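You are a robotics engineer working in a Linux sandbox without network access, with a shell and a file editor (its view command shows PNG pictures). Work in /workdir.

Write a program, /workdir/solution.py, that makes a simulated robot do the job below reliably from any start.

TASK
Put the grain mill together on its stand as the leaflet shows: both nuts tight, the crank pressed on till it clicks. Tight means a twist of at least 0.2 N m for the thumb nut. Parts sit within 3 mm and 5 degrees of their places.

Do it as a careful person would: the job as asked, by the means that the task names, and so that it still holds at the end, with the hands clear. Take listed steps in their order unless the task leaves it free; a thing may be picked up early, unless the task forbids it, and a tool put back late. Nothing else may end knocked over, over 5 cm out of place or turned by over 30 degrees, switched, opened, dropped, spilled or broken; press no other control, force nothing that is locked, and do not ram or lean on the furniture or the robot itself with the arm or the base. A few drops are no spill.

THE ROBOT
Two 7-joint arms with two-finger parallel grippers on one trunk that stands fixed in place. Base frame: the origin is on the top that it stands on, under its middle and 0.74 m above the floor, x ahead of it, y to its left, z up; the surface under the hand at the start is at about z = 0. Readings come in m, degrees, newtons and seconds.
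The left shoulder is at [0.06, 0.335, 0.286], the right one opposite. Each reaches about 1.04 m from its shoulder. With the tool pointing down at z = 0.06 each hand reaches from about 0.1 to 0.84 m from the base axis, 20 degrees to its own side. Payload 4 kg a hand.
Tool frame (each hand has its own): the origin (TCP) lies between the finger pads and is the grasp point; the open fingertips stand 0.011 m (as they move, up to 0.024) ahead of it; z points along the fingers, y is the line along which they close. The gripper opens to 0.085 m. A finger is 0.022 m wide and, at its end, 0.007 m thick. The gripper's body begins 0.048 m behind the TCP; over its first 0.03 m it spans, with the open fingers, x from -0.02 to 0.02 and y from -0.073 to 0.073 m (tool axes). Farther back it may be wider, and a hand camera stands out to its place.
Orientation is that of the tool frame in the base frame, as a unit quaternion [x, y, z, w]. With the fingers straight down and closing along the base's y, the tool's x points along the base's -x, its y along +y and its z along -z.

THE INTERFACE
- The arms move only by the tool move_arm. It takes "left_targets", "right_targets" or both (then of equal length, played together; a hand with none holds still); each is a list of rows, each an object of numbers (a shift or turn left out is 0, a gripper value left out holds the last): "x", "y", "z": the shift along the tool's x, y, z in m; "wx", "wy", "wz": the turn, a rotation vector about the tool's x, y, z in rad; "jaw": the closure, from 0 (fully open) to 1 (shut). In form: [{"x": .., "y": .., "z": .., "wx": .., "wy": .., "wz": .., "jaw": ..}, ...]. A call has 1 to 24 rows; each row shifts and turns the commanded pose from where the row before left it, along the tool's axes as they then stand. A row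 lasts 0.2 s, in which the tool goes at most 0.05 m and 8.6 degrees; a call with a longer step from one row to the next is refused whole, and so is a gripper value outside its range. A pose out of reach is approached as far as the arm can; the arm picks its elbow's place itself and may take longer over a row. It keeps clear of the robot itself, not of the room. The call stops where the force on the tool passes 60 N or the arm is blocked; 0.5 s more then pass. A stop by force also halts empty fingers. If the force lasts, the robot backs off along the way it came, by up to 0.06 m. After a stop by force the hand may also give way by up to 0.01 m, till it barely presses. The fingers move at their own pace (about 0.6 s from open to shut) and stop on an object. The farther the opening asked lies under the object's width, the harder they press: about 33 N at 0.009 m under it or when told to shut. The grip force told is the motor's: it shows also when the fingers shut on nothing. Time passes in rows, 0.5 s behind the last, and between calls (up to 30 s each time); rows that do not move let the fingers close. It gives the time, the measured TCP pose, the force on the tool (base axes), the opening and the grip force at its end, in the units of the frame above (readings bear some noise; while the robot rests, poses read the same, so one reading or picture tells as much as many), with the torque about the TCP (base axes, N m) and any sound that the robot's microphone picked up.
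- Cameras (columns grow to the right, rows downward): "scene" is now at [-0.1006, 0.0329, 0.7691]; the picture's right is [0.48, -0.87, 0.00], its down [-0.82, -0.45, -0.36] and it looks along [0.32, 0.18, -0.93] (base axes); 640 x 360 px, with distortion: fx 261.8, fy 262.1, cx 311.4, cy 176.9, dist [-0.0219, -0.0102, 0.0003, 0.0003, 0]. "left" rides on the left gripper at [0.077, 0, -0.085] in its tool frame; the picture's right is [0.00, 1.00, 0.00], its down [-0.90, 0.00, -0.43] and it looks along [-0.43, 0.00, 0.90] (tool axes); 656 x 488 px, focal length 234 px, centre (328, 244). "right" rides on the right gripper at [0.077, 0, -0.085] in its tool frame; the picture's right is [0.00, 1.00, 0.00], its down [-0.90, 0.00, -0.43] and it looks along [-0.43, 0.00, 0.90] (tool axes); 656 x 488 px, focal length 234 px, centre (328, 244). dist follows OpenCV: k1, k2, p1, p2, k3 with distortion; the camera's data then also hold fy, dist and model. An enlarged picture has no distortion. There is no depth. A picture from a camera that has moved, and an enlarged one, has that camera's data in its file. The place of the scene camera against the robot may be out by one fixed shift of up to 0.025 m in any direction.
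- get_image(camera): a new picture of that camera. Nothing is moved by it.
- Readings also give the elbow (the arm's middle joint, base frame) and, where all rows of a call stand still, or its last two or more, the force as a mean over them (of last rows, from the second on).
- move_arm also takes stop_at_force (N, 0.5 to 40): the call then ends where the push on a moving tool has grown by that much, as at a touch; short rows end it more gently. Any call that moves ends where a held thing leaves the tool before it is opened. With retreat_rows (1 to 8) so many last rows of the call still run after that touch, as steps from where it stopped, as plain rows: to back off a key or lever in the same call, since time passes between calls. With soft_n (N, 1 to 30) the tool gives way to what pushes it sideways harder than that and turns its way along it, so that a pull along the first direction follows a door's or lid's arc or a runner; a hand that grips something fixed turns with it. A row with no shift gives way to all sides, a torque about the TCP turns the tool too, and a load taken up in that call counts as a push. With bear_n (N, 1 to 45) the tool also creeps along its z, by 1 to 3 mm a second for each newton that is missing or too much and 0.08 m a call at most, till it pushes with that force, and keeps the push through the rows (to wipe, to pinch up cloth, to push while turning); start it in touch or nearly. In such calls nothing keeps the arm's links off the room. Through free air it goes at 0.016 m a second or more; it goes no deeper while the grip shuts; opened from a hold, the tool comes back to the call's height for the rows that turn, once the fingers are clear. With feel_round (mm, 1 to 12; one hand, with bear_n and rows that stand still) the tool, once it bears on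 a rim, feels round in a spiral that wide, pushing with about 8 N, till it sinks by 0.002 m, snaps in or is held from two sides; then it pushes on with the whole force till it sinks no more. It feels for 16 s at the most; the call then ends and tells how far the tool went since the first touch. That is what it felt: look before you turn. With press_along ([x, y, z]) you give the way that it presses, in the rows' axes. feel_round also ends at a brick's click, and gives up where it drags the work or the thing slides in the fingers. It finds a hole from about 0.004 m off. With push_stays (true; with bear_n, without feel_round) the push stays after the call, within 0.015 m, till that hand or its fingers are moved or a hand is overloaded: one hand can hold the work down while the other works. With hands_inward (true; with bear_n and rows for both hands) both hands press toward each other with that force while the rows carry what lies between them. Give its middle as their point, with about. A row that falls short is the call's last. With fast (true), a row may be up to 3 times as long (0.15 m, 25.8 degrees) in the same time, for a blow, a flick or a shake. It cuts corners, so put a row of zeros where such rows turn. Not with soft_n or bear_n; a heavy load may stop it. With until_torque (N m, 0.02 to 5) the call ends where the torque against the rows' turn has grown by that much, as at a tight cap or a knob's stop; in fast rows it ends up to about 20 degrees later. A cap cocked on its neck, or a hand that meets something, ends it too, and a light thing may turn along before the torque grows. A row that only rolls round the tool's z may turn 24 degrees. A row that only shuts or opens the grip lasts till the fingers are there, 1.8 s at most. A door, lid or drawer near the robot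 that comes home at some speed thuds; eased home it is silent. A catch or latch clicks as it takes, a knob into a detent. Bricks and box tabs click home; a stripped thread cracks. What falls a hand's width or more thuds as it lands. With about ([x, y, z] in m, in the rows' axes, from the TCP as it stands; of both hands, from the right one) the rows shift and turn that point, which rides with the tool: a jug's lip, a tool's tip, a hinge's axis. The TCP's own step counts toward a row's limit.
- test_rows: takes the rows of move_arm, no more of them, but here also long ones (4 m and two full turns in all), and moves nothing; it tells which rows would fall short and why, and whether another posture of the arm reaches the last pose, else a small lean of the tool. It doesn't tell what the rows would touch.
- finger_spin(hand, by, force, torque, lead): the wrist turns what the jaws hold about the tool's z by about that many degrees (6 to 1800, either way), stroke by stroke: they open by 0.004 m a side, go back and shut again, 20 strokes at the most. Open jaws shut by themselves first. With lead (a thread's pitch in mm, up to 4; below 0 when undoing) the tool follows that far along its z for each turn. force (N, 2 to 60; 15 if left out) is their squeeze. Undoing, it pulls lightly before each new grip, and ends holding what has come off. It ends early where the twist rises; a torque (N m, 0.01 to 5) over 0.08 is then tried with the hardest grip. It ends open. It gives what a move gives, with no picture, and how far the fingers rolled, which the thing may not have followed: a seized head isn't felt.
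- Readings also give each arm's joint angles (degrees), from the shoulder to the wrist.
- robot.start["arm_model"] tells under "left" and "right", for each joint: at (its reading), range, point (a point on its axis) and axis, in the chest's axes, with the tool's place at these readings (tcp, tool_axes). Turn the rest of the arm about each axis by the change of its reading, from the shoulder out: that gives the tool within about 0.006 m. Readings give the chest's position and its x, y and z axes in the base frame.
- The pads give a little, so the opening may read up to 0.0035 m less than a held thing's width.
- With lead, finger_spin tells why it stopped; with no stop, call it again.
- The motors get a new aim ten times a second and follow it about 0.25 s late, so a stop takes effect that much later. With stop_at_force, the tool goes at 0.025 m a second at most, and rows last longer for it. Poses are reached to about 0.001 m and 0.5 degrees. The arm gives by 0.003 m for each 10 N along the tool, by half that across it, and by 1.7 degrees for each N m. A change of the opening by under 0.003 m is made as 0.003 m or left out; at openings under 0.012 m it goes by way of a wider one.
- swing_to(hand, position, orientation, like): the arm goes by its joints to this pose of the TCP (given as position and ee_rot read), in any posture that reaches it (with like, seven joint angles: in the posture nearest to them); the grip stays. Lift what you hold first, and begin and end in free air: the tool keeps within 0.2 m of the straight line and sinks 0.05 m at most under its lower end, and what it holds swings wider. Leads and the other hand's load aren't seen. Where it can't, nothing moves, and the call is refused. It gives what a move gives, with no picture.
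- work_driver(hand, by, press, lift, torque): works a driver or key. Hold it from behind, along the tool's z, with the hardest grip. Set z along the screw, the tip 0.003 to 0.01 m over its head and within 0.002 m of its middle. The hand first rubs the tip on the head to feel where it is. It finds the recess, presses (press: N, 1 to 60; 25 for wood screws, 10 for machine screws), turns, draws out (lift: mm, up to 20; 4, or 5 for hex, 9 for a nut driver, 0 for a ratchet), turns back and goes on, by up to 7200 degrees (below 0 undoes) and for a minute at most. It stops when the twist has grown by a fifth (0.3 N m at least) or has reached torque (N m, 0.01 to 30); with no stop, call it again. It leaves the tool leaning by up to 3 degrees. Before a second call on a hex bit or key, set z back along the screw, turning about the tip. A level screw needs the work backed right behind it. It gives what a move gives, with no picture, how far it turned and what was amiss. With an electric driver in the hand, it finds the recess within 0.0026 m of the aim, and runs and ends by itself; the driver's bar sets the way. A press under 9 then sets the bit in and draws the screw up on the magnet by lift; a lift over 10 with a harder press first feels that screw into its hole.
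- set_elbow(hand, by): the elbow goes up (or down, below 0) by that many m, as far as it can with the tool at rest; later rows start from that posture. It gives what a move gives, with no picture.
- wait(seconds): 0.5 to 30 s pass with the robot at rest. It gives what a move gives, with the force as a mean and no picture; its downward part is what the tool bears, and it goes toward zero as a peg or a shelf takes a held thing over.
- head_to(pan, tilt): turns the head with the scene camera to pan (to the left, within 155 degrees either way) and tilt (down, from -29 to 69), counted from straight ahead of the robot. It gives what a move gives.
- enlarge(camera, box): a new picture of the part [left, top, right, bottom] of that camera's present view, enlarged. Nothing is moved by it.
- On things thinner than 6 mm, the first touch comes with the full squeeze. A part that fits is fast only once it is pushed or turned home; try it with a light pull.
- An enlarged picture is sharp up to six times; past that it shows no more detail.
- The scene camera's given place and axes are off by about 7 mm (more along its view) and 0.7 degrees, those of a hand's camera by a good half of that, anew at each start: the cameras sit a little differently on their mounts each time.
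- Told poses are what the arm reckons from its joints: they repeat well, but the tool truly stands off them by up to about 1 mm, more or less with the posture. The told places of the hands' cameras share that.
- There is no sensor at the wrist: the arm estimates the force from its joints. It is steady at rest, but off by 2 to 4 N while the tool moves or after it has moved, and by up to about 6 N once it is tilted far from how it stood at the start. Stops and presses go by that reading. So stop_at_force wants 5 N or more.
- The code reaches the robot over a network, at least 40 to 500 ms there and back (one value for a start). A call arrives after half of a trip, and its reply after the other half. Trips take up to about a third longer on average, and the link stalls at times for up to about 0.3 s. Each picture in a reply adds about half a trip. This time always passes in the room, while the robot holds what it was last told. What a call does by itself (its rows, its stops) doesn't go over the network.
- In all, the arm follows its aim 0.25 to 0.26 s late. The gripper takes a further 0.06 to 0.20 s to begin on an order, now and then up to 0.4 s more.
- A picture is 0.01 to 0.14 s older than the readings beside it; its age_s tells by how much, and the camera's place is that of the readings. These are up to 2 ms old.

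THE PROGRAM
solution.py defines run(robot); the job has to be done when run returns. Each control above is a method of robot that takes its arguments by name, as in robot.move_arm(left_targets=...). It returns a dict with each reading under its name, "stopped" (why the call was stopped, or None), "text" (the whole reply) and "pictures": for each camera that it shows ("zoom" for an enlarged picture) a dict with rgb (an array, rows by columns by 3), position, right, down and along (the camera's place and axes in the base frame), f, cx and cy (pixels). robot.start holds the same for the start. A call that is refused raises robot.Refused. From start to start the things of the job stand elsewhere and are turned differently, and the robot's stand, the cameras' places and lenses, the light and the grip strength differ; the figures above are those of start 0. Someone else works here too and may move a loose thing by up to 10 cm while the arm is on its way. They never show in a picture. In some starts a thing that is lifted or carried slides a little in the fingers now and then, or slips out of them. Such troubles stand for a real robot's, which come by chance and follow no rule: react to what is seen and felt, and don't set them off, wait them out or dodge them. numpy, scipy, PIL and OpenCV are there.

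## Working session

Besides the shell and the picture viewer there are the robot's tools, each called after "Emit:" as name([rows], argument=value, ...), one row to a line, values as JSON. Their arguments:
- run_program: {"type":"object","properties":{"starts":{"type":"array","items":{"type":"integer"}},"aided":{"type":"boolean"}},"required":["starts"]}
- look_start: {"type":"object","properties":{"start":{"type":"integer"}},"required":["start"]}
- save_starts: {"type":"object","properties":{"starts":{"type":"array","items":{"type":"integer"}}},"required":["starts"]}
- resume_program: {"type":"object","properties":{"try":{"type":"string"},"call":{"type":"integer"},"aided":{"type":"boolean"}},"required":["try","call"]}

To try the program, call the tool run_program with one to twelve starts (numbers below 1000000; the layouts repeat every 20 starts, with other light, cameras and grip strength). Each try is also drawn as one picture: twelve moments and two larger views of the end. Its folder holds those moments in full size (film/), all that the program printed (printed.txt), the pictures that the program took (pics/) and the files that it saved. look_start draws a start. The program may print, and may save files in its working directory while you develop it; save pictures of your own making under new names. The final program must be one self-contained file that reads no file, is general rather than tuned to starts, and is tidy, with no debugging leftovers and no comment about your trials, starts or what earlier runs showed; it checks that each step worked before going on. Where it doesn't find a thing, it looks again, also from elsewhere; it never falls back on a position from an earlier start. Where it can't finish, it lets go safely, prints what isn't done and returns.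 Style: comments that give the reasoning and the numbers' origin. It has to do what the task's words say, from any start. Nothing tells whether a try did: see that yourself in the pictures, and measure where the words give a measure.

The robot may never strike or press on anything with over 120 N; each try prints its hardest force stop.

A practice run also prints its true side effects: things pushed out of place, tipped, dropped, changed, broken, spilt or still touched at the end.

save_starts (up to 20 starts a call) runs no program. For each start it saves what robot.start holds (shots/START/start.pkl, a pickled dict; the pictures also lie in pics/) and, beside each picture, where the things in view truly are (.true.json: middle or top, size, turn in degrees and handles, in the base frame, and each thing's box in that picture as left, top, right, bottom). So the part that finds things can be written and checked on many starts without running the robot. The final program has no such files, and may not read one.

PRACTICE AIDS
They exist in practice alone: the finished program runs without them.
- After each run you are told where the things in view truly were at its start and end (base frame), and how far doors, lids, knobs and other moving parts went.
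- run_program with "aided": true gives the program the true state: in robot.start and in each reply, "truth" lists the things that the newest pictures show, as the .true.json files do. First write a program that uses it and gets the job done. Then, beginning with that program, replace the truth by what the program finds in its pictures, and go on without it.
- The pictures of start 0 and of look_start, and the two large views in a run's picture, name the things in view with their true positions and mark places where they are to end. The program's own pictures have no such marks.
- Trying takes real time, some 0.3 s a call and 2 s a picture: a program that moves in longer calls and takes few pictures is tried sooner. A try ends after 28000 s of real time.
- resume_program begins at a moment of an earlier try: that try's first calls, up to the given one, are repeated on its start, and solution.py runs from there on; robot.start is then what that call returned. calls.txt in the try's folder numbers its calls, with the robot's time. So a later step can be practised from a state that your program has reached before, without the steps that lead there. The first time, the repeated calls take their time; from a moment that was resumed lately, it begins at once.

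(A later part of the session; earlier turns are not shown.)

```bash
cd /workdir && cat src/10_geom.py src/50_arm.py src/55_hand.py
```

```text
import itertools

import cv2
import numpy as np
from scipy import ndimage
from scipy.spatial.transform import Rotation

MM = 0.001
UP = np.array([0.0, 0.0, 1.0])


# ----------------------------------------------------------------------------------------------
# Poses: 4 x 4 matrices, lengths in m, angles in degrees unless a name says otherwise
# ----------------------------------------------------------------------------------------------

def pose(rot=None, pos=(0.0, 0.0, 0.0)):
    T = np.eye(4)
    if rot is not None:
        T[:3, :3] = rot
    T[:3, 3] = pos
    return T


def shift(x=0.0, y=0.0, z=0.0):
    return pose(None, (x, y, z))


def exp_rot(rad):
    return cv2.Rodrigues(np.asarray(rad, float))[0]


def log_rot(rot):
    return Rotation.from_matrix(rot).as_rotvec()


def turn(axis, degrees):
    return pose(exp_rot(np.eye(3)["xyz".index(axis)] * np.radians(degrees)))


def twist(v):
    """The pose for a shift v[:3] and a rotation vector v[3:]."""
    return pose(exp_rot(v[3:]), v[:3])


def inv(T):
    return pose(T[:3, :3].T, -T[:3, :3].T @ T[:3, 3])


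def apply(T, points):
    return np.asarray(points, float) @ T[:3, :3].T + T[:3, 3]


def unit(v):
    return v / np.maximum(np.linalg.norm(v, axis=-1, keepdims=True), 1e-12)


def wrap(degrees, period=360.0):
    return (degrees + period / 2) % period - period / 2


def heading(v):
    return np.degrees(np.arctan2(v[1], v[0]))


def lean(T):
    """The angle of a pose's z from the vertical."""
    return np.degrees(np.arccos(np.clip(T[2, 2], -1, 1)))


def apart(A, B):
    """Distance and angle between two poses."""
    return np.linalg.norm(A[:3, 3] - B[:3, 3]), np.degrees(np.linalg.norm(log_rot(A[:3, :3].T @ B[:3, :3])))


# ----------------------------------------------------------------------------------------------
# One arm: its joints, its moves and its camera
# ----------------------------------------------------------------------------------------------

# Fingers down, closing along the base's y, the camera on the robot's side of the hand.
DOWN = pose(np.diag([-1.0, 1.0, -1.0]))
FULL_OPENING = 85 * MM


def tip_ahead(opening):
    """How far the fingertips stand ahead of the TCP. Each finger rides on a 57.5 mm link that stands
    37 mm out when open, which gives the 11 to 24 mm of the robot's description."""
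    out = 37 * MM - (FULL_OPENING - opening) / 2
    return np.sqrt((57.5 * MM) ** 2 - out ** 2) - 33 * MM


class Chain:
    """An arm's kinematics, for many postures at once. Joint angles in degrees."""

    def __init__(self, model, chest):
        self.zero = np.array(model["at"], float)
        self.low, self.high = np.array(model["range"], float).T
        self.points = np.array(model["point"], float) + chest
        self.axes = unit(np.array(model["axis"], float))
        self.tool = pose(Rotation.from_matrix(np.array(model["tool_axes"]).T).as_matrix(), np.array(model["tcp"]) + chest)
        self.cross = np.array([np.cross(np.eye(3), a) for a in self.axes])

    def forward(self, q):
        """The tool's poses, and the joints' points and axes."""
        a = np.radians(np.atleast_2d(q) - self.zero)
        T = np.tile(np.eye(4), (len(a), 1, 1))
        points, axes = [], []
        for i, K in enumerate(self.cross):
            points.append(T[:, :3, :3] @ self.points[i] + T[:, :3, 3])
            axes.append(T[:, :3, :3] @ self.axes[i])
            step = np.tile(np.eye(4), (len(a), 1, 1))
            step[:, :3, :3] += np.sin(a[:, i])[:, None, None] * K + (1 - np.cos(a[:, i]))[:, None, None] * (K @ K)
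            step[:, :3, 3] = self.points[i] - step[:, :3, :3] @ self.points[i]
            T = T @ step
        return T @ self.tool, np.stack(points, 1), np.stack(axes, 1)

    def follow(self, q, goals):
        """The postures that reach the goals from q with joint 3 held, and how much room (degrees) they
        leave to the joints' ends and to the stretched elbow and wrist; -1 where out of reach."""
        q = np.array(q, float)
        use = np.array([1, 1, 0, 1, 1, 1, 1.0])
        for _ in range(14):
            T, points, axes = self.forward(q)
            miss = np.hstack([goals[:, :3, 3] - T[:, :3, 3],
                              0.3 * Rotation.from_matrix(goals[:, :3, :3] @ T[:, :3, :3].transpose(0, 2, 1)).as_rotvec()])
            if np.abs(miss).max() < 0.2 * MM:
                break
            J = np.concatenate([np.cross(axes, T[:, None, :3, 3] - points), 0.3 * axes], axis=2) * use[:, None]
            step = np.degrees(J @ np.linalg.solve(J.transpose(0, 2, 1) @ J + 1e-4 * np.eye(6), miss[..., None]))[..., 0]
            q += step * np.minimum(1, 30 / np.maximum(np.abs(step).max(1, keepdims=True), 1e-9))
        return q, np.where(np.abs(miss).max(1) < MM, self.room(q), -1.0)

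    def room(self, q):
        return np.minimum(np.minimum(q - self.low, self.high - q).min(1), np.minimum(q[:, 3] - 18, np.abs(q[:, 5]) - 4))

    def solve(self, goals, swivel=0.0):
        """Postures with the elbow up, or swivelled aside by joint 3, and their room."""
        wrist = goals[:, :3, 3] - goals[:, :3, 2] * np.linalg.norm(self.tool[:3, 3] - self.points[5]) - self.points[1]
        side = np.sign(self.axes[0, 2])
        q = np.tile([0.0, 25, 0, 90, 0, 65, 0], (len(goals), 1))
        q[:, 2] = swivel
        q[:, 0] = side * np.degrees(np.arctan2(wrist[:, 1], wrist[:, 0])) + 0.7 * swivel
        T = self.forward(q)[0]
        roll = np.arctan2(np.sum(goals[:, :3, 0] * T[:, :3, 1], 1), np.sum(goals[:, :3, 0] * T[:, :3, 0], 1))
        q[:, 6] = np.degrees(roll) * np.sign(self.axes[6] @ self.tool[:3, 2])
        q, room = self.follow(q, goals)
        reached = (room != -1)
        q = wrap(q)
        return q, np.where(reached, self.room(q), -1.0)


class Arm:
    def __init__(self, robot, name):
        self.robot, self.name, self.side = robot, name, 1 if name == "left" else -1
        self.chain = Chain(robot.start["arm_model"][name], np.array(robot.start["chest position"]))
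        self.read(robot.start)
        self.aim, self.rested = self.T, True        # aim: the pose from which the next rows count
        self.lens = View(robot.start["pictures"][name])
        self.told_camera = inv(self.T) @ self.lens.told
        self.mount = np.eye(4)                      # the camera's true pose against its told one
        self.white = BENCH_RGB                      # the bench's colour in this camera
        self.load, self.held = None, None           # the part in the hand, and its pose in the tool frame

    def read(self, reply):
        n = self.name
        self.reply = reply
        self.T = pose(Rotation.from_quat(reply[n + "_ee_rot"]).as_matrix(), reply[n + "_position"])
        self.force = np.array(reply[n + "_wrist_force"], float)
        self.opening = reply[n + "_width"]
        return reply

    def rows(self, goals, pace, roll=8.0):
        """Rows along straight lines from the commanded pose through the goals."""
        rows, at = [], self.aim
        for goal in goals:
            way, spin = goal[:3, 3] - at[:3, 3], log_rot(at[:3, :3].T @ goal[:3, :3])
            n = int(max(1, np.ceil(np.linalg.norm(way) / pace), np.ceil(np.degrees(np.linalg.norm(spin)) / roll)))
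            for k in range(n):
                axes = at[:3, :3] @ exp_rot(spin * k / n)
                rows.append(dict(zip(("x", "y", "z", "wx", "wy", "wz"), map(float, np.r_[axes.T @ way, spin] / n))))
            at = goal
        return rows

    def send(self, rows, **how):
        for first in range(0, len(rows), 24):
            reply = self.read(self.robot.move_arm(**{self.name + "_targets": rows[first:first + 24]}, **how))
            if reply["stopped"]:
                break
        self.rested = False
        return reply

    def move(self, *goals, pace=0.03, **how):
        """Go straight through the goals, at most `pace` m a row. Tells why it stopped, or None."""
        stopped = self.send(self.rows(goals, pace), **how)["stopped"]
        self.aim = self.T if stopped or "bear_n" in how else goals[-1]
        return stopped

    def move_exactly(self, *goals, **how):
        """As move, and then make up for what the arm's own readings say is missing."""
        stopped = self.move(*goals, **how)
        if not stopped:
            self.rest()
            if 0.25 * MM < apart(self.T, self.aim)[0] < 3 * MM:
                self.aim = self.T
                self.move(goals[-1])
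        return stopped

    def reaches(self, goal):
        """Whether the robot would go all the straight way to a goal."""
        reply = self.robot.test_rows(**{self.name + "_targets": self.rows([goal], 0.05)})
        return "fall short" not in reply["text"]

    def swing(self, goal, posture=None):
        """Go to a pose by the joints. Tells whether it got there."""
        if posture is None:
            swivels = np.array([0.0, -35, 35, -70, 70])
            postures, room = self.chain.solve(np.array([goal] * len(swivels)), swivels)
            if room.max() < 2:
                return False
            posture = postures[np.argmax(np.minimum(room, 15) - np.abs(swivels) / 30)]
        try:
            self.read(self.robot.swing_to(hand=self.name, position=goal[:3, 3].tolist(), like=posture.tolist(),
                                          orientation=Rotation.from_matrix(goal[:3, :3]).as_quat().tolist()))
        except self.robot.Refused:
            return False
        self.aim, self.rested = self.T if self.reply["stopped"] else goal, False
        return not self.reply["stopped"]

    def jaw(self, opening):
        self.send([dict(jaw=float(np.clip(1 - opening / FULL_OPENING, 0, 1)))])

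    def rest(self):
        """The arm creeps on for about half a second after a move, and a picture is older than its readings."""
        if not self.rested:
            self.read(self.robot.wait(seconds=0.5))
            self.rested = True

    def enlarged(self, box):
        self.rest()
        view = View(self.robot.enlarge(camera=self.name, box=[float(v) for v in box])["pictures"]["zoom"], self.mount, self.white)
        view.covers = [(fingers(self.opening), self.T)]
        return view

    def look(self, points, margin, rough=0.1 * MM):
        """A picture, enlarged so that it just holds the points and a margin round them: six times at
        most, and no more than makes a detail of the size `rough` about a pixel wide."""
        self.rest()
        points = (points[:, None] + margin * np.vstack([np.eye(3), -np.eye(3)])).reshape(-1, 3)
        points, size = apply(inv(self.T @ self.told_camera @ self.mount), points), self.lens.size
        at = np.clip(self.lens.pixels(points), 0, size)
        share = max((np.ptp(at, axis=0) / size).max(), 1 / 6, rough * self.lens.f / points[:, 2].mean() / 1.3)
        half = size * min(share, 0.99) / 2
        middle = np.clip((at.min(0) + at.max(0)) / 2, half, size - half)
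        return self.enlarged(np.r_[middle - half, middle + half])

    def look_at(self, shape, T, margin):
        return self.look(apply(T, shape.hull), margin, shape.rough)


def calibrate(sightings, stand):
    """Find how each camera sits on its hand, from views of the stand from several sides.
    sightings: for each arm its views. Corrects the arms and the views, and gives the stand's pose."""
    arms, marks = list(sightings), []
    for n, arm in enumerate(arms):
        for view in sightings[arm]:
            if showing(view, STAND, stand) > 0.75:
                T, agreement = fit([view], STAND, slide(view, STAND, stand, 15 * MM)[0], (4 * MM, 4 * MM, 5 * MM, 0.7, 0.7, 1.5), 3 * MM)
                if agreement > 0.35:
                    points = Trace(view, STAND, T, 0).local
                    points = points[::max(1, len(points) // 30)]
                    marks.append((n, view, points, view.project(apply(T, points))))
    if not marks:
        return stand
    # How far each may be off: the stand on the bench; a camera on its mount and the tool from its told
    # pose in each view, by the robot's description.
    sigma = np.array([[10 * MM, 10 * MM, 0.1 * MM, 1e-5, 1e-5, 0.03]] + [[4 * MM] * 3 + [0.006] * 3] * len(arms)
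                     + [[0.4 * MM] * 3 + [0.001] * 3] * len(marks))

    def poses(x):
        return [twist(v) for v in x.reshape(-1, 6) * sigma]

    def miss(x):
        P = poses(x)
        return np.concatenate([(view.pixels(apply(inv(view.told @ P[1 + n] @ P[1 + len(arms) + k]) @ stand @ P[0], points)) - at).ravel()
                               for k, (n, view, points, at) in enumerate(marks)])

    x = np.zeros(sigma.size)
    for spread in (30, 2):
        x, _ = descend(miss, x, 1.0, spread)
    for arm, mount in zip(arms, poses(x)[1:]):
        arm.mount = mount
        for view in sightings[arm]:
            view.T, view.maps = view.told @ mount, {}
    return stand @ poses(x)[0]


# ----------------------------------------------------------------------------------------------
# The hand's bulk, and the room for it
# ----------------------------------------------------------------------------------------------

# In the tool frame, in mm, from the robot's description and from pictures of one hand by the other.
PAD = 11.0      # half a finger's width
HAND_BODY = Shape(
    Block((-20, -40, -95), (20, 40, -48)),
    Lathe([(0, -135), (37.5, -135), (37.5, -85), (0, -85)]),
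    Lathe([(0, -360), (47, -360), (47, -135), (0, -135)]),
    Block((-58, -18, -119), (-37, 18, -84)),
    Block((37, -21, -116), (64, 21, -100)), Block((64, -21, -116), (93, 21, -85)),      # the camera on its bracket
    Block((37, -45, -160), (76, 45, -141))).surface(4 * MM)


def fingers(opening):
    """Pads, sloping backs, spring links and drivers at an opening."""
    w, t = opening / 2 / MM, tip_ahead(opening) / MM
    return Shape(*[solid for s in (-1, 1) for solid in (
        Block((-PAD, s * w, t - 38), (PAD, s * (w + 7.5), t)),
        *[Block((-7.5, s * w, t - 32), (7.5, s * (w + 11 + up * 0.47), t - up)) for up in (7, 12, 17, 22, 27)],
        Block((-13.5, s * w, t - 62), (13.5, s * (w + 31), t - 32)),
        Block((-19.5, s * min(w, 12), -55), (19.5, s * (w + 14), t - 38)),
        Block((-13.5, 0, -95), (13.5, s * (62 + w / 4), -50)))])


def hand_points(*openings):
    return np.vstack([HAND_BODY] + [fingers(opening).surface(3 * MM) for opening in openings])


class Hold:
    """A way to take a thing that rests on a level. The hand leans by `tilt`, with its camera up, and
    closes across `width`. The lowest corner of its pads is `low` over the level, and the spot `at`
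    lies `aside` from that corner along the tips' edge. All in mm. `cost` ranks the holds of one thing."""

    def __init__(self, width, low, tilt=0, aside=PAD, at=(0, 0), yaw=0, cost=0.0):
        self.width, self.cost = width * MM, cost + tilt / 60
        self.frame = shift(at[0] * MM, at[1] * MM, (low + 6) * MM) @ turn("z", yaw)       # at the pads; y across them
        self.T = (shift(at[0] * MM, at[1] * MM, (low + aside * np.sin(np.radians(tilt))) * MM) @ turn("z", yaw) @ DOWN
                  @ turn("y", tilt) @ shift((PAD - aside) * MM, 0, -tip_ahead(self.width)))

    def fits(self, opening):
        """Whether the jaws read as they should on this hold. The pads give by up to 3.5 mm."""
        return max(self.width - 4.5 * MM, 1.2 * MM) < opening < self.width + 3.5 * MM


# The robot's own fixed parts: the arms' columns, and the head's mast with its foot and bracket.
ROBOT = Shape(
    *[Lathe([(0, 0), (56, 0), (56, 420), (0, 420)], at=(60, y, 0)) for y in (-335, 335)],
    Lathe([(0, 0), (58, 0), (58, 140), (0, 140)]), Block((-150, -30, 0), (75, 30, 140)), Block((-150, -40, 0), (-30, 40, 800)))


def stamp(height, grid, shape, T):
    """Raise a height map to a shape's top."""
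    hull = apply(T, shape.hull)
    (i0, i1), (j0, j1) = grid.cells(np.array([hull.min(0), hull.max(0)]))
    window = np.s_[i0:i1 + 1, j0:j1 + 1]
    height[window] = np.maximum(height[window], heights(shape, T, grid.places[window]))


def grown(height, cells):
    return cv2.dilate(height, cv2.getStructuringElement(cv2.MORPH_ELLIPSE, (2 * cells + 1,) * 2))


class Terrain:
    """The heights round a place, to the mm. A hand comes and goes straight down and up, so it has a
    free way if all of it ends above them."""
    MARGINS = (0, 1, 2, 4, 7, 11)       # mm

    def __init__(self, place, relief, things):
        self.grid = Grid(place[:2] - 0.33, place[:2] + 0.33, MM)
        height = relief[BENCH.cells(self.grid.places)]
        for shape, T in things:
            stamp(height, self.grid, shape, T)
        # Heights are known better than places, so the margin over things is a quarter of that beside them.
        self.levels = [grown(np.where(height > 0, height + m * MM / 4, 0).astype(np.float32), m) for m in self.MARGINS]

    def clearance(self, poses, points):
        """For each pose the margin (mm) that the points keep; -1 where they would hit something."""
        margins = np.full(len(poses), -1.0)
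        for i, T in enumerate(poses):
            at = apply(T, points)
            cells = self.grid.cells(at)
            for margin, level in zip(self.MARGINS, self.levels):
                if np.any(at[:, 2] <= level[cells]):
                    break
                margins[i] = margin
        return margins


def outline_mask(view, things):
    """The pixels that the (shape, pose) things cover, with a fringe for the error of their poses."""
    mask = np.zeros(view.size[::-1], np.uint8)
    for shape, T in things:
        for solid in shape.solids:
            corners = apply(inv(view.T) @ T @ solid.T, solid.hull())
            if corners[:, 2].max() > 0.02:
                corners[:, 2] = np.maximum(corners[:, 2], 0.02)
                cv2.fillConvexPoly(mask, cv2.convexHull(np.clip(view.pixels(corners), -2e4, 2e4).astype(np.int32)), 1)
    return grown(mask, 5).astype(np.float32)


def map_relief(views, things):
    """The heights of all that isn't among the known things: leaflets, the wall, other people's work."""
    known = [outline_mask(v, things + v.covers) for v in views]
    bare = np.max([v.from_above(v.paint("bench"), 0, BENCH) for v in views], axis=0) > 0.6
    under = np.zeros(BENCH.shape, np.float32)
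    for shape, T in things:
        stamp(under, BENCH, shape, T)
    ground = cv2.morphologyEx((bare | (grown(under, 3) > 0)).astype(np.uint8), cv2.MORPH_OPEN, np.ones((5, 5)))
    # Where the ground ends at the back stands a leaflet, which leans back by 30 degrees, or the wall.
    x = BENCH.places[..., 0]
    labels = ndimage.label((ground == 0) & (x > 0.2))[0]
    foot = ndimage.median_filter(np.where(labels == labels[-1, 0], x, 1).min(0), 101, mode="nearest")
    back = np.where(x > np.percentile(foot, 95), 1.0, np.clip((x - foot) * np.tan(np.radians(60)), 0, 0.28))
    # A cell of space is filled if no view sees bench through it and two see some other thing. Rays
    # that end on known things or at the back tell nothing.
    step, open_ground, marks = 15 * MM, (x < foot - 15 * MM) & (x > 0), []
    for v, hidden in zip(views, known):
        rays = v.on_level(np.stack(np.meshgrid(*map(np.arange, v.size)), axis=-1), 0)
        marks.append(np.dstack([v.paint("bench"), (1 - v.paint("bench")) * open_ground[BENCH.cells(rays)]]) * (1 - hidden[..., None]))
    filled = []
    for z in np.arange(0, 0.25, step):
        seen = np.array([v.from_above(mark.astype(np.float32), z, BENCH) > 0.6 for v, mark in zip(views, marks)])
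        solid = ~seen[..., 0].any(0) & (seen[..., 1].sum(0) >= 2)
        filled.append(cv2.morphologyEx(solid.astype(np.uint8), cv2.MORPH_OPEN, np.ones((2, 2))))
    labels = ndimage.label(filled, np.ones((3, 3, 3)))[0]
    # What counts stands on the bench with a foot of 1.5 square cm or more.
    standing = np.isin(labels, np.flatnonzero(np.bincount(labels[0][labels[0] > 0], minlength=1) > 36))
    tops = (standing * step * np.arange(1, len(filled) + 1)[:, None, None]).max(0)
    return grown(np.maximum(back, tops).astype(np.float32), 1)
```

```bash
cd /workdir && cat src/65_plan.py src/45_find.py
```

```text
# ----------------------------------------------------------------------------------------------
# What stands where, and planning a part's way
# ----------------------------------------------------------------------------------------------

GAP, RELEASE_GAP = 6 * MM, 2.5 * MM     # between each pad and the part, on the way to it and from it
# Swings keep what is carried over the mill, the highest thing in front of the leaflets (0.21 m), even
# if they sink by the 0.05 m that the robot's description allows for.
CEILING = 0.26


class Mishap(Exception):
    """A step didn't work out as planned."""


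class Station:
    """A tool pose near the work, the pose straight over it that an arm swings to, and its posture there."""

    def __init__(self, cost, T, above, posture):
        self.cost, self.T, self.above, self.posture = cost, T, above, posture


class Plan:
    """An arm takes a part with one hold (`grip`: the tool in the part's frame) and brings it elsewhere."""

    def __init__(self, arm, hold, grip, picks, places):
        self.arm, self.hold, self.grip, self.picks, self.places = arm, hold, grip, picks, places
        self.cost = hold.cost + picks[0].cost + places[0].cost


class Bench:
    def __init__(self, arms):
        self.arms, self.parts = arms, mill_parts()
        self.holder = Part("spindle holder", [LOADED_HOLDER])
        self.stand = None
        self.relief = np.zeros(BENCH.shape, np.float32)
        self.barred = []        # (arm, tool pose) that the robot couldn't reach after all

    def part(self, name):
        return next(p for p in self.parts if p.name == name)

    def things(self, but=None, near=None, reach=0.2):
        """(shape, pose) of all that is known."""
        known = [(STAND, self.stand), (HOLDER, self.holder.T)] + [(p.shape, p.T) for p in self.parts if p is not but]
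        return [(shape, T) for shape, T in known if T is not None and (near is None or np.linalg.norm(T[:2, 3] - near[:2]) < reach)]

    def terrain(self, place, but=None):
        return Terrain(place, self.relief, self.things(but, place, 0.45) + [(ROBOT, np.eye(4))])

    def stations(self, poses, points, terrain, height):
        """For each arm the tool poses that it reaches with room for the hand, the best first."""
        poses = np.array(poses)
        margins = terrain.clearance(poses, points)
        poses, margins = poses[margins >= 0], margins[margins >= 0]
        found = {arm: [] for arm in self.arms}
        if not len(poses):
            return found
        swivels = np.array([0.0, -35, 35, -70, 70])
        lows = np.tile(poses, (len(swivels), 1, 1))
        highs = lows.copy()
        highs[:, 2, 3] = np.maximum(height, lows[:, 2, 3] + 0.03)
        swivel = np.repeat(swivels, len(poses))
        for arm in self.arms:
            q, room = arm.chain.solve(highs, swivel)
            low_q, low_room = arm.chain.follow(q, lows)
            room = np.minimum(room, low_room)
            cost = (np.tile(6 / (1 + margins), len(swivels)) + np.maximum(0, 22 - room) / 8 + np.abs(swivel) / 60
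                    + np.abs(low_q[:, 6]) / 400 + np.abs(low_q[:, 3] - 100) / 100)
            cost = np.where(room > 4, cost, np.inf).reshape(len(swivels), -1)
            for i, k in enumerate(cost.argmin(0) * len(poses) + np.arange(len(poses))):
                if np.isfinite(cost.flat[k]) and not any(a is arm and np.less(apart(T, poses[i]), (0.015, 20)).all() for a, T in self.barred):
                    found[arm].append(Station(cost.flat[k], poses[i], highs[k], q[k]))
            found[arm].sort(key=lambda s: s.cost)
        return found

    def plan(self, part, rest, starts, goals):
        """The best way to bring a part from one of the starts to one of the goals, or None."""
        here, there = self.terrain(starts[0][:3, 3], part), self.terrain(goals[0][:3, 3], part)
        best = None
        for hold in sorted(rest.holds, key=lambda h: h.cost):
            if best and best.cost < hold.cost + 1.5:
                break
            grip = inv(rest.T) @ hold.T
            places = self.stations([T @ grip for T in goals], hand_points(hold.width, hold.width + 2 * RELEASE_GAP), there,
                                   carrying_height(part.shape, goals[0], grip))
            if not any(places.values()):
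                continue
            picks = self.stations([T @ grip for T in starts], hand_points(hold.width, hold.width + 2 * GAP), here,
                                  carrying_height(part.shape, starts[0], grip))
            for arm in self.arms:
                if picks[arm] and places[arm]:
                    plan = Plan(arm, hold, grip, picks[arm], places[arm])
                    best = plan if best is None or plan.cost < best.cost else best
        return best

    def route(self, part, seats):
        """A part's next move: to its seat if one hold allows that, else to a free spot that leads on.
        Gives the plan, and for a move to a free spot how the part will rest there."""
        upright, starts = part.rests[0], part.rest.alike(part.T)
        plan = part.rest is upright and self.plan(part, upright, starts, seats)
        if plan:
            return plan, None
        spots = list(itertools.islice(self.free_spots(part), 8))
        for rest in sorted(part.rests, key=lambda r: (r is not upright, r is not part.rest)):
            for spot in spots:
                goals, stood_up = ([shift(*spot) @ turn("z", h) @ r.poses[0] for h in range(0, 360, 15)] for r in (rest, upright))
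                onward = self.plan(part, rest, goals, seats if rest is upright else stood_up)
                if onward and rest.period:
                    goals = [s.T @ inv(onward.grip) for s in onward.picks[:8]]
                plan = onward and self.plan(part, part.rest, starts, goals)
                if plan:
                    return plan, rest
        raise Mishap(f"no hand has room to take the {part}")

    def free_spots(self, part):
        """Places to set a part down at: well clear of all else, and handy to the stand and both arms."""
        height = self.relief.copy()
        for shape, T in self.things(part) + [(ROBOT, np.eye(4))]:
            stamp(height, BENCH, shape, T)
        room = np.minimum(ndimage.distance_transform_edt(height == 0), ndimage.distance_transform_edt(height < 0.05) - 20) * BENCH.step
        room -= np.hypot(*part.shape.size[:2]) / 2
        x, y = np.moveaxis(BENCH.places, -1, 0)
        merit = np.minimum(room, 0.05) - 0.1 * np.hypot(x - 0.3, y - 0.6 * self.stand[1, 3])
        merit[(room < 0.01) | (x < 0.14) | (x > 0.5)] = -np.inf
        while np.isfinite(merit.max()) and merit.max() > -0.06:
            place = BENCH.places[np.unravel_index(merit.argmax(), merit.shape)]
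            merit[np.linalg.norm(BENCH.places - place, axis=2) < 0.07] = -np.inf
            yield place


def carrying_height(shape, T, grip):
    """The TCP's height at which a part that is held in the pose T passes over everything."""
    return CEILING + max((T @ grip)[2, 3] - apply(T, shape.hull)[:, 2].min(), 0.025)
# ----------------------------------------------------------------------------------------------
# Finding things on the bench
# ----------------------------------------------------------------------------------------------

def likeness(view, shape, T, others=()):
    """The share of a shape's visible surface that shows its paints; each paint counts alike."""
    box = view.project(apply(T, shape.hull))
    pixels = np.stack(np.meshgrid(*np.linspace(box.min(0), box.max(0), 28).T), axis=-1).reshape(-1, 2)
    way = view.rays(pixels)
    far = shape.hits(apply(inv(T), view.eye), way @ T[:3, :3])
    seen = np.isfinite(far.min(0)) & view.holds(pixels)
    seen[seen] = in_sight(view.eye + way[seen] * far.min(0)[seen, None], view.eye, list(others) + view.covers)
    paints = np.array([str(s.paint) for s in shape.solids])[far.argmin(0)]
    shares = [view.sample(pixels[seen & (paints == p)], view.paint(p)).mean()
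              for p in PAINTS if np.count_nonzero(seen & (paints == p)) > 3]
    return float(np.mean(shares)) if shares else 0.0


def showing(view, shape, T, others=()):
    """The share of a shape that a view can show."""
    points = apply(T, shape.hull[::max(1, len(shape.hull) // 24)])
    within = view.holds(view.project(points), 2) & (apply(inv(view.T), points)[:, 2] > 0.02)
    return float(np.mean(within & in_sight(points + 0.5 * MM * UP, view.eye, list(others) + view.covers)))


def painted_from_above(views, paint, z):
    """Where a paint lies at a height, as the views agree; those from straight above count most."""
    total, weights = 0, 1e-4
    for v in views:
        weight = v.from_above(v.steepness(), z, BENCH)
        total, weights = total + weight * v.from_above(v.paint(paint), z, BENCH), weights + weight
    return total / weights


class Rest:
    """One way in which a thing rests on the bench: its pose T there, after how many degrees of heading
    it looks the same again (0 if it is round), and the holds that it offers."""

    def __init__(self, shape, holds=(), period=0, T=np.eye(4)):
        self.shape, self.holds, self.period, self.T = shape, holds, period, T
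        self.poses = [turn("z", h) @ shift(*-apply(T, shape.middle)[:2]) @ T for h in range(0, period or 1, 6)]
        paints = sorted({s.paint for s in shape.solids if s.paint})
        self.patches = {p: Shape(*[s for s in shape.solids if s.paint == p]) for p in paints}

    def alike(self, T):
        """The poses that look the same as T."""
        return [T @ inv(self.T) @ turn("z", h) @ self.T for h in range(0, 360, self.period or 10)]

    def stencil(self, patch, T):
        """A paint's footprint, less a band round it that should be free of that paint."""
        reach = np.ceil((np.linalg.norm(self.shape.size) / 2 + 16 * MM) / BENCH.step) * BENCH.step
        places = Grid((-reach, -reach), (reach, reach), BENCH.step).places
        inside = np.isfinite(heights(patch, T, places))
        gap = ndimage.distance_transform_edt(~ndimage.binary_fill_holes(inside)) * BENCH.step
        band = (gap > 6 * MM) & (gap < 14 * MM)
        return (inside / inside.sum() - 0.8 * band / band.sum()).astype(np.float32)

    def hints(self, views, near, taken, count):
        """The poses at which the paints fit best, outside of the (place, radius) spots that are taken.
        Of two that fit alike, the one closer to `near` comes first."""
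        maps = {p: painted_from_above(views, p, 0.8 * apply(self.poses[0], patch.hull)[:, 2].max()) for p, patch in self.patches.items()}
        merit, which = np.zeros(BENCH.shape), np.zeros(BENCH.shape, int)
        for i, T in enumerate(self.poses):
            fits = np.mean([np.sqrt(np.maximum(cv2.filter2D(maps[p], -1, self.stencil(patch, T)), 0)) for p, patch in self.patches.items()], axis=0)
            which[fits > merit], merit = i, np.maximum(merit, fits)
        # A thing on the bench has bench round it; a drawing on a leaflet has none.
        around = int((self.shape.size.max() + 50 * MM) / BENCH.step)
        merit[cv2.blur(painted_from_above(views, "bench", 0), (around, around)) < 0.15] = 0
        places, found = BENCH.places, []
        for place, radius in taken:
            merit[np.linalg.norm(places - place[:2], axis=2) < radius] = 0
        merit = np.where(merit > 0.35, merit / (1 + (np.linalg.norm(places - near[:2], axis=2) / 0.6) ** 2), 0)
        while len(found) < count and merit.max() > 0:
            cell = np.unravel_index(merit.argmax(), merit.shape)
            found.append(shift(*places[cell]) @ self.poses[which[cell]])
            merit[np.linalg.norm(places - places[cell], axis=2) < max(15 * MM, 0.3 * self.shape.size.max())] = 0
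        return found

    def judge(self, view, T, reach, others=(), spin=0):
        """Settle a pose on a view, from up to `reach` m and `spin` degrees off. Gives the pose and how
        well edges and paint agree, from 0 to 1."""
        level = shift(*apply(T, self.shape.middle))
        turns = np.arange(-spin, spin + 1, 2) if self.period else [0]
        T = max((slide(view, self.shape, level @ turn("z", a) @ inv(level) @ T, reach, others) for a in turns), key=lambda r: r[1])[0]
        level = shift(*apply(T, self.shape.middle))
        T, edges = fit([view], self.shape, T, (2 * MM, 2 * MM, 0.5 * MM, 0, 0, 2 if self.period else 0), 1.5 * MM, others, level)
        return T, edges * np.sqrt(likeness(view, self.shape, T, others))

    def best_views(self, views, T, others):
        merit = [showing(v, self.shape, T, others) for v in views]
        order = sorted(range(len(views)), key=lambda i: -merit[i] ** 3 * views[i].scale(T[:3, 3]) * unit(views[i].eye - T[:3, 3])[2] ** 2)
        return [views[i] for i in order[:3] if merit[i] > 0.6]

    def find(self, views, near, others=(), taken=(), count=8):
        """(score, pose) for each likely place, the best first."""
        found = []
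        for T in self.hints(views, near, taken, count):
            judged = [self.judge(v, T, 10 * MM, others, spin=8) for v in self.best_views(views, T, others)]
            if judged:
                judged.sort(key=lambda r: -r[1])
                found.append((float(np.mean([score for _, score in judged[:2]])), judged[0][0]))
        found.sort(key=lambda r: -r[0])
        return [(score, T) for score, T in found
                if all(np.linalg.norm((apply(T, self.shape.middle) - place)[:2]) > radius for place, radius in taken)]
```

```bash
cd /workdir && cat src/20_solids.py src/30_view.py
```

```text
# ----------------------------------------------------------------------------------------------
# Solids: they give the edges that a camera sees and tell what a ray hits. Sizes are given in mm.
# ----------------------------------------------------------------------------------------------

class Lathe:
    """A body of revolution from a closed (radius, height) profile; `rims` picks the corners that show."""

    def __init__(self, profile, paint=None, at=(0, 0, 0), along="z", rims=None, walls=True):
        self.profile = np.array(profile, float) * MM
        self.paint, self.walls = paint, walls
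        self.T = shift(*np.array(at, float) * MM) @ turn("y", 90 if along == "x" else 0)
        self.rims = [i for i in range(len(profile)) if profile[i][0] > 0] if rims is None else rims
        self.sides = list(zip(self.profile, np.roll(self.profile, -1, axis=0)))

    def edges(self, eye, step):
        points, ways = [np.zeros((0, 3))], [np.zeros((0, 3))]
        for r, z in self.profile[self.rims]:
            a = np.linspace(0, 2 * np.pi, max(12, int(2 * np.pi * r / step)), endpoint=False)
            points.append(np.column_stack([r * np.cos(a), r * np.sin(a), np.full(len(a), z)]))
            ways.append(np.column_stack([-np.sin(a), np.cos(a), np.zeros(len(a))]))
        # The outline of a wall lies where the line of sight grazes it. Profiles run outward along
        # the underside, so the outer walls are those that rise.
        for (r0, z0), (r1, z1) in self.sides if self.walls else ():
            if z1 - z0 < 2 * MM:
                continue
            graze = (r0 + (r1 - r0) / (z1 - z0) * (eye[2] - z0)) / max(np.hypot(eye[0], eye[1]), 1e-9)
            if abs(graze) < 1:
                for a in np.arctan2(eye[1], eye[0]) + np.array([-1, 1]) * np.arccos(graze):
                    p, w = line_samples([r0 * np.cos(a), r0 * np.sin(a), z0], [r1 * np.cos(a), r1 * np.sin(a), z1], step)
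                    points.append(p)
                    ways.append(w)
        return np.vstack(points), np.vstack(ways)

    def hit(self, start, way, near):
        """How far each ray goes to the surface (inf if it misses); hits nearer than `near` don't count."""
        best = np.full(len(way), np.inf)
        a0 = way[:, 0] ** 2 + way[:, 1] ** 2
        b0 = start[:, 0] * way[:, 0] + start[:, 1] * way[:, 1]
        c0 = start[:, 0] ** 2 + start[:, 1] ** 2
        with np.errstate(divide="ignore", invalid="ignore"):
            for (r0, z0), (r1, z1) in self.sides:
                if abs(z1 - z0) < 1e-6:
                    t = (z0 - start[:, 2]) / way[:, 2]
                    rr = c0 + t * (2 * b0 + t * a0)
                    best = np.where((t > near) & (rr > min(r0, r1) ** 2) & (rr < max(r0, r1) ** 2) & (t < best), t, best)
                elif max(r0, r1) > 0:
                    slope = (r1 - r0) / (z1 - z0)
                    r, dr = r0 + slope * (start[:, 2] - z0), slope * way[:, 2]
                    a, b, c = a0 - dr * dr, b0 - r * dr, c0 - r * r
                    root = np.sqrt(b * b - a * c)
                    for t in ((-b - root) / a, (-b + root) / a):
                        z = start[:, 2] + t * way[:, 2]
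                        best = np.where((t > near) & (z > min(z0, z1)) & (z < max(z0, z1)) & (t < best), t, best)
        return best

    def hull(self):
        a = np.linspace(0, 2 * np.pi, 16, endpoint=False)
        return np.vstack([np.column_stack([r * np.cos(a), r * np.sin(a), np.full(16, z)]) for r, z in self.profile])

    def surface(self, step):
        rings = np.vstack([np.linspace(a, b, 2 + int(np.linalg.norm(b - a) / step)) for a, b in self.sides])
        return np.array([(r * np.cos(a), r * np.sin(a), z) for r, z in rings
                         for a in np.linspace(0, 2 * np.pi, 4 + int(2 * np.pi * r / step), endpoint=False)])


class Block:
    """A box between two corners; `rims` picks the edges that show, by a test of their middle in mm."""

    def __init__(self, low, high, paint=None, rims=None):
        self.low, self.high = np.minimum(low, high) * MM, np.maximum(low, high) * MM
        self.paint, self.T = paint, np.eye(4)
        corners = self.hull()
        self.lines = [(a, b) for a, b in itertools.combinations(corners, 2)
                      if np.count_nonzero(a != b) == 1 and (rims is None or rims(*((a + b) / 2 / MM)))]

    def edges(self, eye, step):
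        found = [line_samples(a, b, step) for a, b in self.lines] + [(np.zeros((0, 3)),) * 2]
        return np.vstack([f[0] for f in found]), np.vstack([f[1] for f in found])

    def hit(self, start, way, near):
        with np.errstate(divide="ignore", invalid="ignore"):
            t0, t1 = (self.low - start) / way, (self.high - start) / way
        enter, leave = np.nanmax(np.minimum(t0, t1), axis=1), np.nanmin(np.maximum(t0, t1), axis=1)
        return np.where(leave > np.maximum(enter, near), np.maximum(enter, near), np.inf)

    def hull(self):
        return np.array(list(itertools.product(*zip(self.low, self.high))))

    def surface(self, step):
        ticks = [np.linspace(a, b, 2 + int((b - a) / step)) for a, b in zip(self.low, self.high)]
        points = np.stack(np.meshgrid(*ticks), axis=-1).reshape(-1, 3)
        return points[np.any((points == self.low) | (points == self.high), axis=1)]


def line_samples(a, b, step):
    a, b = np.asarray(a, float), np.asarray(b, float)
    n = max(1, int(np.linalg.norm(b - a) / step))
    return a + (b - a) * ((np.arange(n) + 0.5) / n)[:, None], np.tile(unit(b - a), (n, 1))


class Shape:
    """A rigid thing made of solids. rough: the size (mm) of the detail that they leave out."""

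    def __init__(self, *solids, rough=0.1):
        self.solids, self.rough = solids, rough * MM
        self.hull = np.vstack([apply(s.T, s.hull()) for s in solids])
        self.middle = (self.hull.min(0) + self.hull.max(0)) / 2
        self.size = self.hull.max(0) - self.hull.min(0)

    def edges(self, eye, step):
        found = [(s.T, *s.edges(apply(inv(s.T), eye), step)) for s in self.solids]
        return np.vstack([apply(T, p) for T, p, _ in found]), np.vstack([w @ T[:3, :3].T for T, _, w in found])

    def surface(self, step=5 * MM):
        return np.vstack([apply(s.T, s.surface(step)) for s in self.solids])

    def hits(self, start, way, near=0.0):
        """One row for each solid: how far each ray goes to it."""
        start = np.broadcast_to(start, way.shape)
        return np.array([s.hit((start - s.T[:3, 3]) @ s.T[:3, :3], way @ s.T[:3, :3], near) for s in self.solids])


def heights(shape, T, places):
    """How high a shape stands over each (x, y) place; -inf beside it."""
    above = np.column_stack([places.reshape(-1, 2), np.ones(places.size // 2)])
    down = np.tile(unit(-T[2, :3] + 1e-6), (len(above), 1))
    return 1 - shape.hits(apply(inv(T), above), down).min(0).reshape(places.shape[:-1])


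def in_sight(points, eye, things):
    """Which points see the eye past the (shape, pose) things."""
    way = unit(eye - points)
    far = np.linalg.norm(eye - points, axis=1)
    clear = np.ones(len(points), bool)
    for shape, T in things:
        back = inv(T)
        # A ray that starts on an outline grazes its own surface, so the first 0.7 mm are free.
        clear &= shape.hits(apply(back, points), way @ back[:3, :3].T, 0.7 * MM).min(0) > far
    return clear


# ----------------------------------------------------------------------------------------------
# Pictures, and fitting a shape's edges to them
# ----------------------------------------------------------------------------------------------

class View:
    """A picture without distortion, with its camera's pose T (x right, y down, z along the view)."""

    def __init__(self, picture, mount=None, bench=None):
        self.picture, self.bench, self.hue = picture, bench, None
        self.rgb = np.ascontiguousarray(picture["rgb"])
        axes = np.column_stack([picture["right"], picture["down"], picture["along"]])
        self.told = pose(Rotation.from_matrix(axes).as_matrix(), picture["position"])
        self.T = self.told if mount is None else self.told @ mount
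        self.f = float(picture["f"])
        self.centre = np.array([picture["cx"], picture["cy"]], float) - PIXEL_CENTRE
        self.size = np.array(self.rgb.shape[1::-1])
        self.covers, self.maps = [], {}
        # On a log scale an edge is as strong in the shade as in the light; the offset keeps the
        # grain of the darkest parts from growing with it.
        self.tone = cv2.GaussianBlur(np.log(self.rgb.astype(np.float32) + 25), (0, 0), 0.8)

    @property
    def eye(self):
        return self.T[:3, 3]

    def pixels(self, in_camera):
        return self.centre + self.f * in_camera[..., :2] / np.maximum(in_camera[..., 2:], 1e-3)

    def project(self, points):
        return self.pixels(apply(inv(self.T), points))

    def rays(self, pixels):
        xy = (np.asarray(pixels, float) - self.centre) / self.f
        return unit(np.concatenate([xy, np.ones(xy.shape[:-1] + (1,))], axis=-1) @ self.T[:3, :3].T)

    def on_level(self, pixels, z):
        way = self.rays(pixels)
        return self.eye + way * (z - self.eye[2]) / way[..., 2:]

    def scale(self, point):
        """Pixels per m at a point."""
        return self.f / max(apply(inv(self.T), point)[2], 0.02)

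    def holds(self, pixels, margin=0):
        return np.all((pixels >= margin) & (pixels <= self.size - 1 - margin), axis=-1)

    def sample(self, pixels, image=None):
        xy = np.asarray(pixels, np.float32)
        flat = xy.reshape(-1, xy.shape[-2], 2)
        out = cv2.remap(self.tone if image is None else image, flat, None, cv2.INTER_LINEAR, borderMode=cv2.BORDER_REPLICATE)
        return out.reshape(xy.shape[:-1] + (-1,))

    def paint(self, name):
        """How well each pixel fits a paint, from 0 to 1. The bench's colour serves as the white balance."""
        if self.hue is None:
            rgb = cv2.GaussianBlur(self.rgb.astype(np.float32), (0, 0), 1.0) * (BENCH_RGB / self.bench).astype(np.float32)
            r, g, b = cv2.split(rgb)
            total = r + g + b + 10
            self.hue = np.log(total / np.float32(BENCH_RGB.sum() + 10)), (r - b) / total, (2 * g - r - b) / total
        if name not in self.maps:
            self.maps[name] = np.prod([np.clip(np.minimum(h - low, high - h) / blur + 0.5, 0, 1)
                                       for h, (low, high), blur in zip(self.hue, PAINTS[name], (0.25, 0.04, 0.02))], axis=0)
        return self.maps[name]

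    def steepness(self):
        """A weight for each pixel: 1 where it looks straight down, a half at 25 degrees off that."""
        if "steep" not in self.maps:
            down = np.maximum(-self.rays(np.stack(np.meshgrid(*map(np.arange, self.size)), axis=-1))[..., 2], 0)
            self.maps["steep"] = (down ** 7).astype(np.float32)
        return self.maps["steep"]

    def from_above(self, image, z, grid, outside=0.0):
        """An image of this view, redrawn on the grid as if all of it lay at the height z."""
        K = np.array([[self.f, 0, self.centre[0]], [0, self.f, self.centre[1]], [0, 0, 1]])
        H = K @ inv(self.T)[:3] @ np.array([[0, grid.step, grid.low[0]], [grid.step, 0, grid.low[1]], [0, 0, z], [0, 0, 1]])
        out = cv2.warpPerspective(image, H, grid.shape[::-1], flags=cv2.INTER_LINEAR | cv2.WARP_INVERSE_MAP, borderValue=outside)
        behind = H[2, 0] * np.arange(grid.shape[1]) + (H[2, 1] * np.arange(grid.shape[0]) + H[2, 2])[:, None] < 0.02
        out[behind] = outside
        return out


class Grid:
    """Cells on the bench: rows along x, columns along y."""

    def __init__(self, low, high, step):
        self.low, self.step = np.array(low, float), step
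        self.shape = tuple(int(n) for n in np.round((np.array(high) - low) / step) + 1)
        self.places = self.low + step * np.stack(np.indices(self.shape), axis=-1)

    def cells(self, points):
        at = np.clip(np.round((points[..., :2] - self.low) / self.step).astype(int), 0, np.array(self.shape) - 1)
        return at[..., 0], at[..., 1]


BENCH = Grid((-0.15, -1.0), (0.85, 1.0), 2 * MM)
BENCH_RGB = np.array([140.0, 118.0, 85.0])
# For each paint the range of: log brightness against the bench, (R - B) / sum and (2G - R - B) / sum.
PAINTS = {
    "bench": ((-1.0, 0.7), (0.11, 0.215), (0.012, 0.07)),
    "white": ((-0.25, 2.0), (-0.05, 0.09), (-0.03, 0.04)),
    "tin": ((-0.85, 1.0), (-0.06, 0.10), (-0.03, 0.04)),
    "iron": ((-4.0, -0.45), (-0.08, 0.16), (-0.02, 0.045)),
    "red": ((-1.4, 0.4), (0.18, 0.60), (-0.60, -0.12)),
    "green": ((-1.8, 0.3), (-0.20, 0.18), (0.12, 0.90)),
    "brass": ((-1.1, 0.8), (0.23, 0.60), (0.045, 0.22)),
    "teak": ((-1.5, 0.3), (0.18, 0.36), (-0.045, 0.025)),
    "walnut": ((-2.2, -0.35), (0.02, 0.26), (-0.12, -0.012)),
}


PIXEL_CENTRE = 0.5


class Trace:
    """The edges of a shape that show in a view, and the picture's edges across each of them."""

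    def __init__(self, view, shape, T, reach, others=(), spacing=7.0):
        self.view = view
        step = spacing / view.scale(apply(T, shape.middle))
        local, ways = shape.edges(apply(inv(T), view.eye), step)
        points = apply(T, local)
        at = view.project(points)
        own = in_sight(points, view.eye, [(shape, T)])
        keep = own & view.holds(at, 3) & (apply(inv(view.T), points)[:, 2] > 0.02)
        keep[keep] = in_sight(points[keep], view.eye, list(others) + view.covers)
        self.keep, self.share = keep, keep.sum() / max(own.sum(), 1)
        self.local, self.at = local[keep], at[keep]
        along = unit(view.project(apply(T, self.local + 0.1 * MM * ways[keep])) - self.at)
        self.normal = np.column_stack([-along[:, 1], along[:, 0]])
        self.offsets = np.arange(-np.ceil(reach) - 1, np.ceil(reach) + 1.1)
        self.strength = np.zeros((len(self.at), len(self.offsets)))
        if len(self.at):
            # Three lines side by side average the grain away.
            across = self.at[:, None] + self.offsets[None, :, None] * self.normal[:, None]
            half = 0.5 * self.normal[:, None]
            slope = sum(view.sample(across + k * along[:, None] + half) - view.sample(across + k * along[:, None] - half)
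                        for k in (-1.5, 0, 1.5)) / 3
            self.strength = np.sqrt((slope ** 2).mean(axis=2))

    def match(self):
        """For each sample the nearest clear edge: its offset in pixels and a weight from 0 to 1."""
        s = self.strength
        if not len(s):
            return np.zeros(0), np.zeros(0)
        left, mid, right = s[:, :-2], s[:, 1:-1], s[:, 2:]
        offsets = self.offsets[1:-1]
        merit = np.where((mid >= left) & (mid > right), clarity(mid), 0) * np.exp(-(offsets / offsets[-1]) ** 2)
        rows, best = np.arange(len(s)), merit.argmax(axis=1)
        a, b, c = left[rows, best], mid[rows, best], right[rows, best]
        fine = np.clip(0.5 * (a - c) / np.minimum(a - 2 * b + c, -1e-9), -0.5, 0.5)
        return offsets[best] + fine, np.where(merit[rows, best] > 0, clarity(b), 0)


def clarity(strength):
    """0 for wood grain and noise (under about 0.015 a pixel on the log scale), 1 for a clear edge."""
    return strength ** 2 / (strength ** 2 + 0.035 ** 2)


def fit(views, shape, T, freedom, reach, others=(), frame=None):
    """Move a shape so that its edges lie on those of the views.

    freedom: how far it may be off along and about the axes of `frame` (three shifts in m, three turns
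    in degrees; 0 holds it). reach: how far the edges may lie off at first, in m.
    Gives the pose and the share of its edges that were found."""
    frame = T @ shift(*shape.middle) if frame is None else frame
    sigma = np.r_[freedom[:3], np.radians(freedom[3:])]
    free = np.flatnonzero(sigma)
    x, rest = np.zeros(len(free)), inv(frame) @ T

    def posed(x):
        v = np.zeros(6)
        v[free] = x * sigma[free]
        return frame @ twist(v) @ rest

    widest = max(2.0, reach * max(v.scale(apply(T, shape.middle)) for v in views))
    for pixels in np.geomspace(widest, 2.0, 2 + int(np.log2(widest / 2) * 1.5)):
        traces = [Trace(v, shape, posed(x), pixels, others) for v in views]
        found = [t.match() for t in traces]
        offset, weight = np.concatenate([f[0] for f in found]), np.concatenate([f[1] for f in found])
        if len(offset) < 8:
            return posed(x), 0.0

        def miss(x):
            P = posed(x)
            return np.concatenate([np.sum((t.view.project(apply(P, t.local)) - t.at) * t.normal, 1) for t in traces]) - offset

        x, r = descend(miss, x, weight, max(pixels / 3, 0.7))
    return posed(x), float(np.mean(weight * np.exp(-(r / 1.3) ** 2)))


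def descend(miss, x, weight, spread):
    """Least squares that lets go of misses beyond `spread` pixels; x has a prior of 0 with a sigma of 1.
    Neighbouring samples err together, so each counts as if it were good to 1.2 pixels only."""
    r = miss(x)
    J = np.column_stack([(miss(x + 1e-3 * e) - r) / 1e-3 for e in np.eye(len(x))] + [np.zeros((len(r), 0))])
    for _ in range(6):
        w = weight / (1 + (r / spread) ** 2) ** 2 / 1.2 ** 2
        step = np.linalg.solve(J.T @ (J * w[:, None]) + np.eye(len(x)), -J.T @ (w * r) - x)
        x, r = x + step, r + J @ step
    return x, r


def edge_maps(tone):
    """How clear an edge each pixel has, across each of eight directions."""
    gx, gy = cv2.Sobel(tone, cv2.CV_32F, 1, 0) / 8, cv2.Sobel(tone, cv2.CV_32F, 0, 1) / 8
    xx, xy, yy = (gx * gx).mean(2), (gx * gy).mean(2), (gy * gy).mean(2)
    maps = []
    for a in np.arange(8) * np.pi / 8:
        c, s = np.float32(np.cos(a)), np.float32(np.sin(a))
        across = np.maximum(c * c * xx + 2 * c * s * xy + s * s * yy, 0)
        maps.append(clarity(np.sqrt(across)) * (across / (xx + yy + 1e-9)) ** 3)
    return maps


def slide(view, shape, T, reach, others=(), along=None):
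    """Search a reach (m) round a pose for the shift at which most edges agree. The shape keeps to the
    plane whose normal is `along` (level, if left out). Gives the pose and its agreement."""
    middle = apply(T, shape.middle)
    shrink = min(1.0, 2500 / view.scale(middle), 50 / (reach * view.scale(middle)))
    shrink = 2.0 ** (np.floor(np.log2(shrink) * 2) / 2)
    if shrink not in view.maps:
        small = cv2.resize(view.tone, None, fx=shrink, fy=shrink, interpolation=cv2.INTER_AREA)
        view.maps[shrink] = np.pad(edge_maps(small), ((0, 0), (52, 52), (52, 52)), constant_values=0.05)
    maps, r = view.maps[shrink], int(np.clip(reach * view.scale(middle) * shrink, 1, 50))
    trace = Trace(view, shape, T, 0, others, spacing=4 / shrink)
    if len(trace.at) < 8:
        return T, 0.0
    ways = np.round(np.arctan2(trace.normal[:, 1], trace.normal[:, 0]) * 8 / np.pi).astype(int) % 8
    total = np.zeros((2 * r + 1, 2 * r + 1), np.float32)
    for (u, v), k in zip(np.round((trace.at + 0.5) * shrink - 0.5).astype(int) + 52, ways):
        total += maps[k, v - r:v + r + 1, u - r:u + r + 1]
    total = cv2.GaussianBlur(total, (0, 0), 0.7) / len(ways)
    v, u = np.unravel_index(total.argmax(), total.shape)
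    seen = apply(T, trace.local.mean(0))
    way = view.rays(view.project(seen) + np.array([u - r, v - r]) / shrink)
    normal = UP if along is None else along
    return shift(*(view.eye + way * ((seen - view.eye) @ normal) / (way @ normal) - seen)) @ T, float(total[v, u])
```

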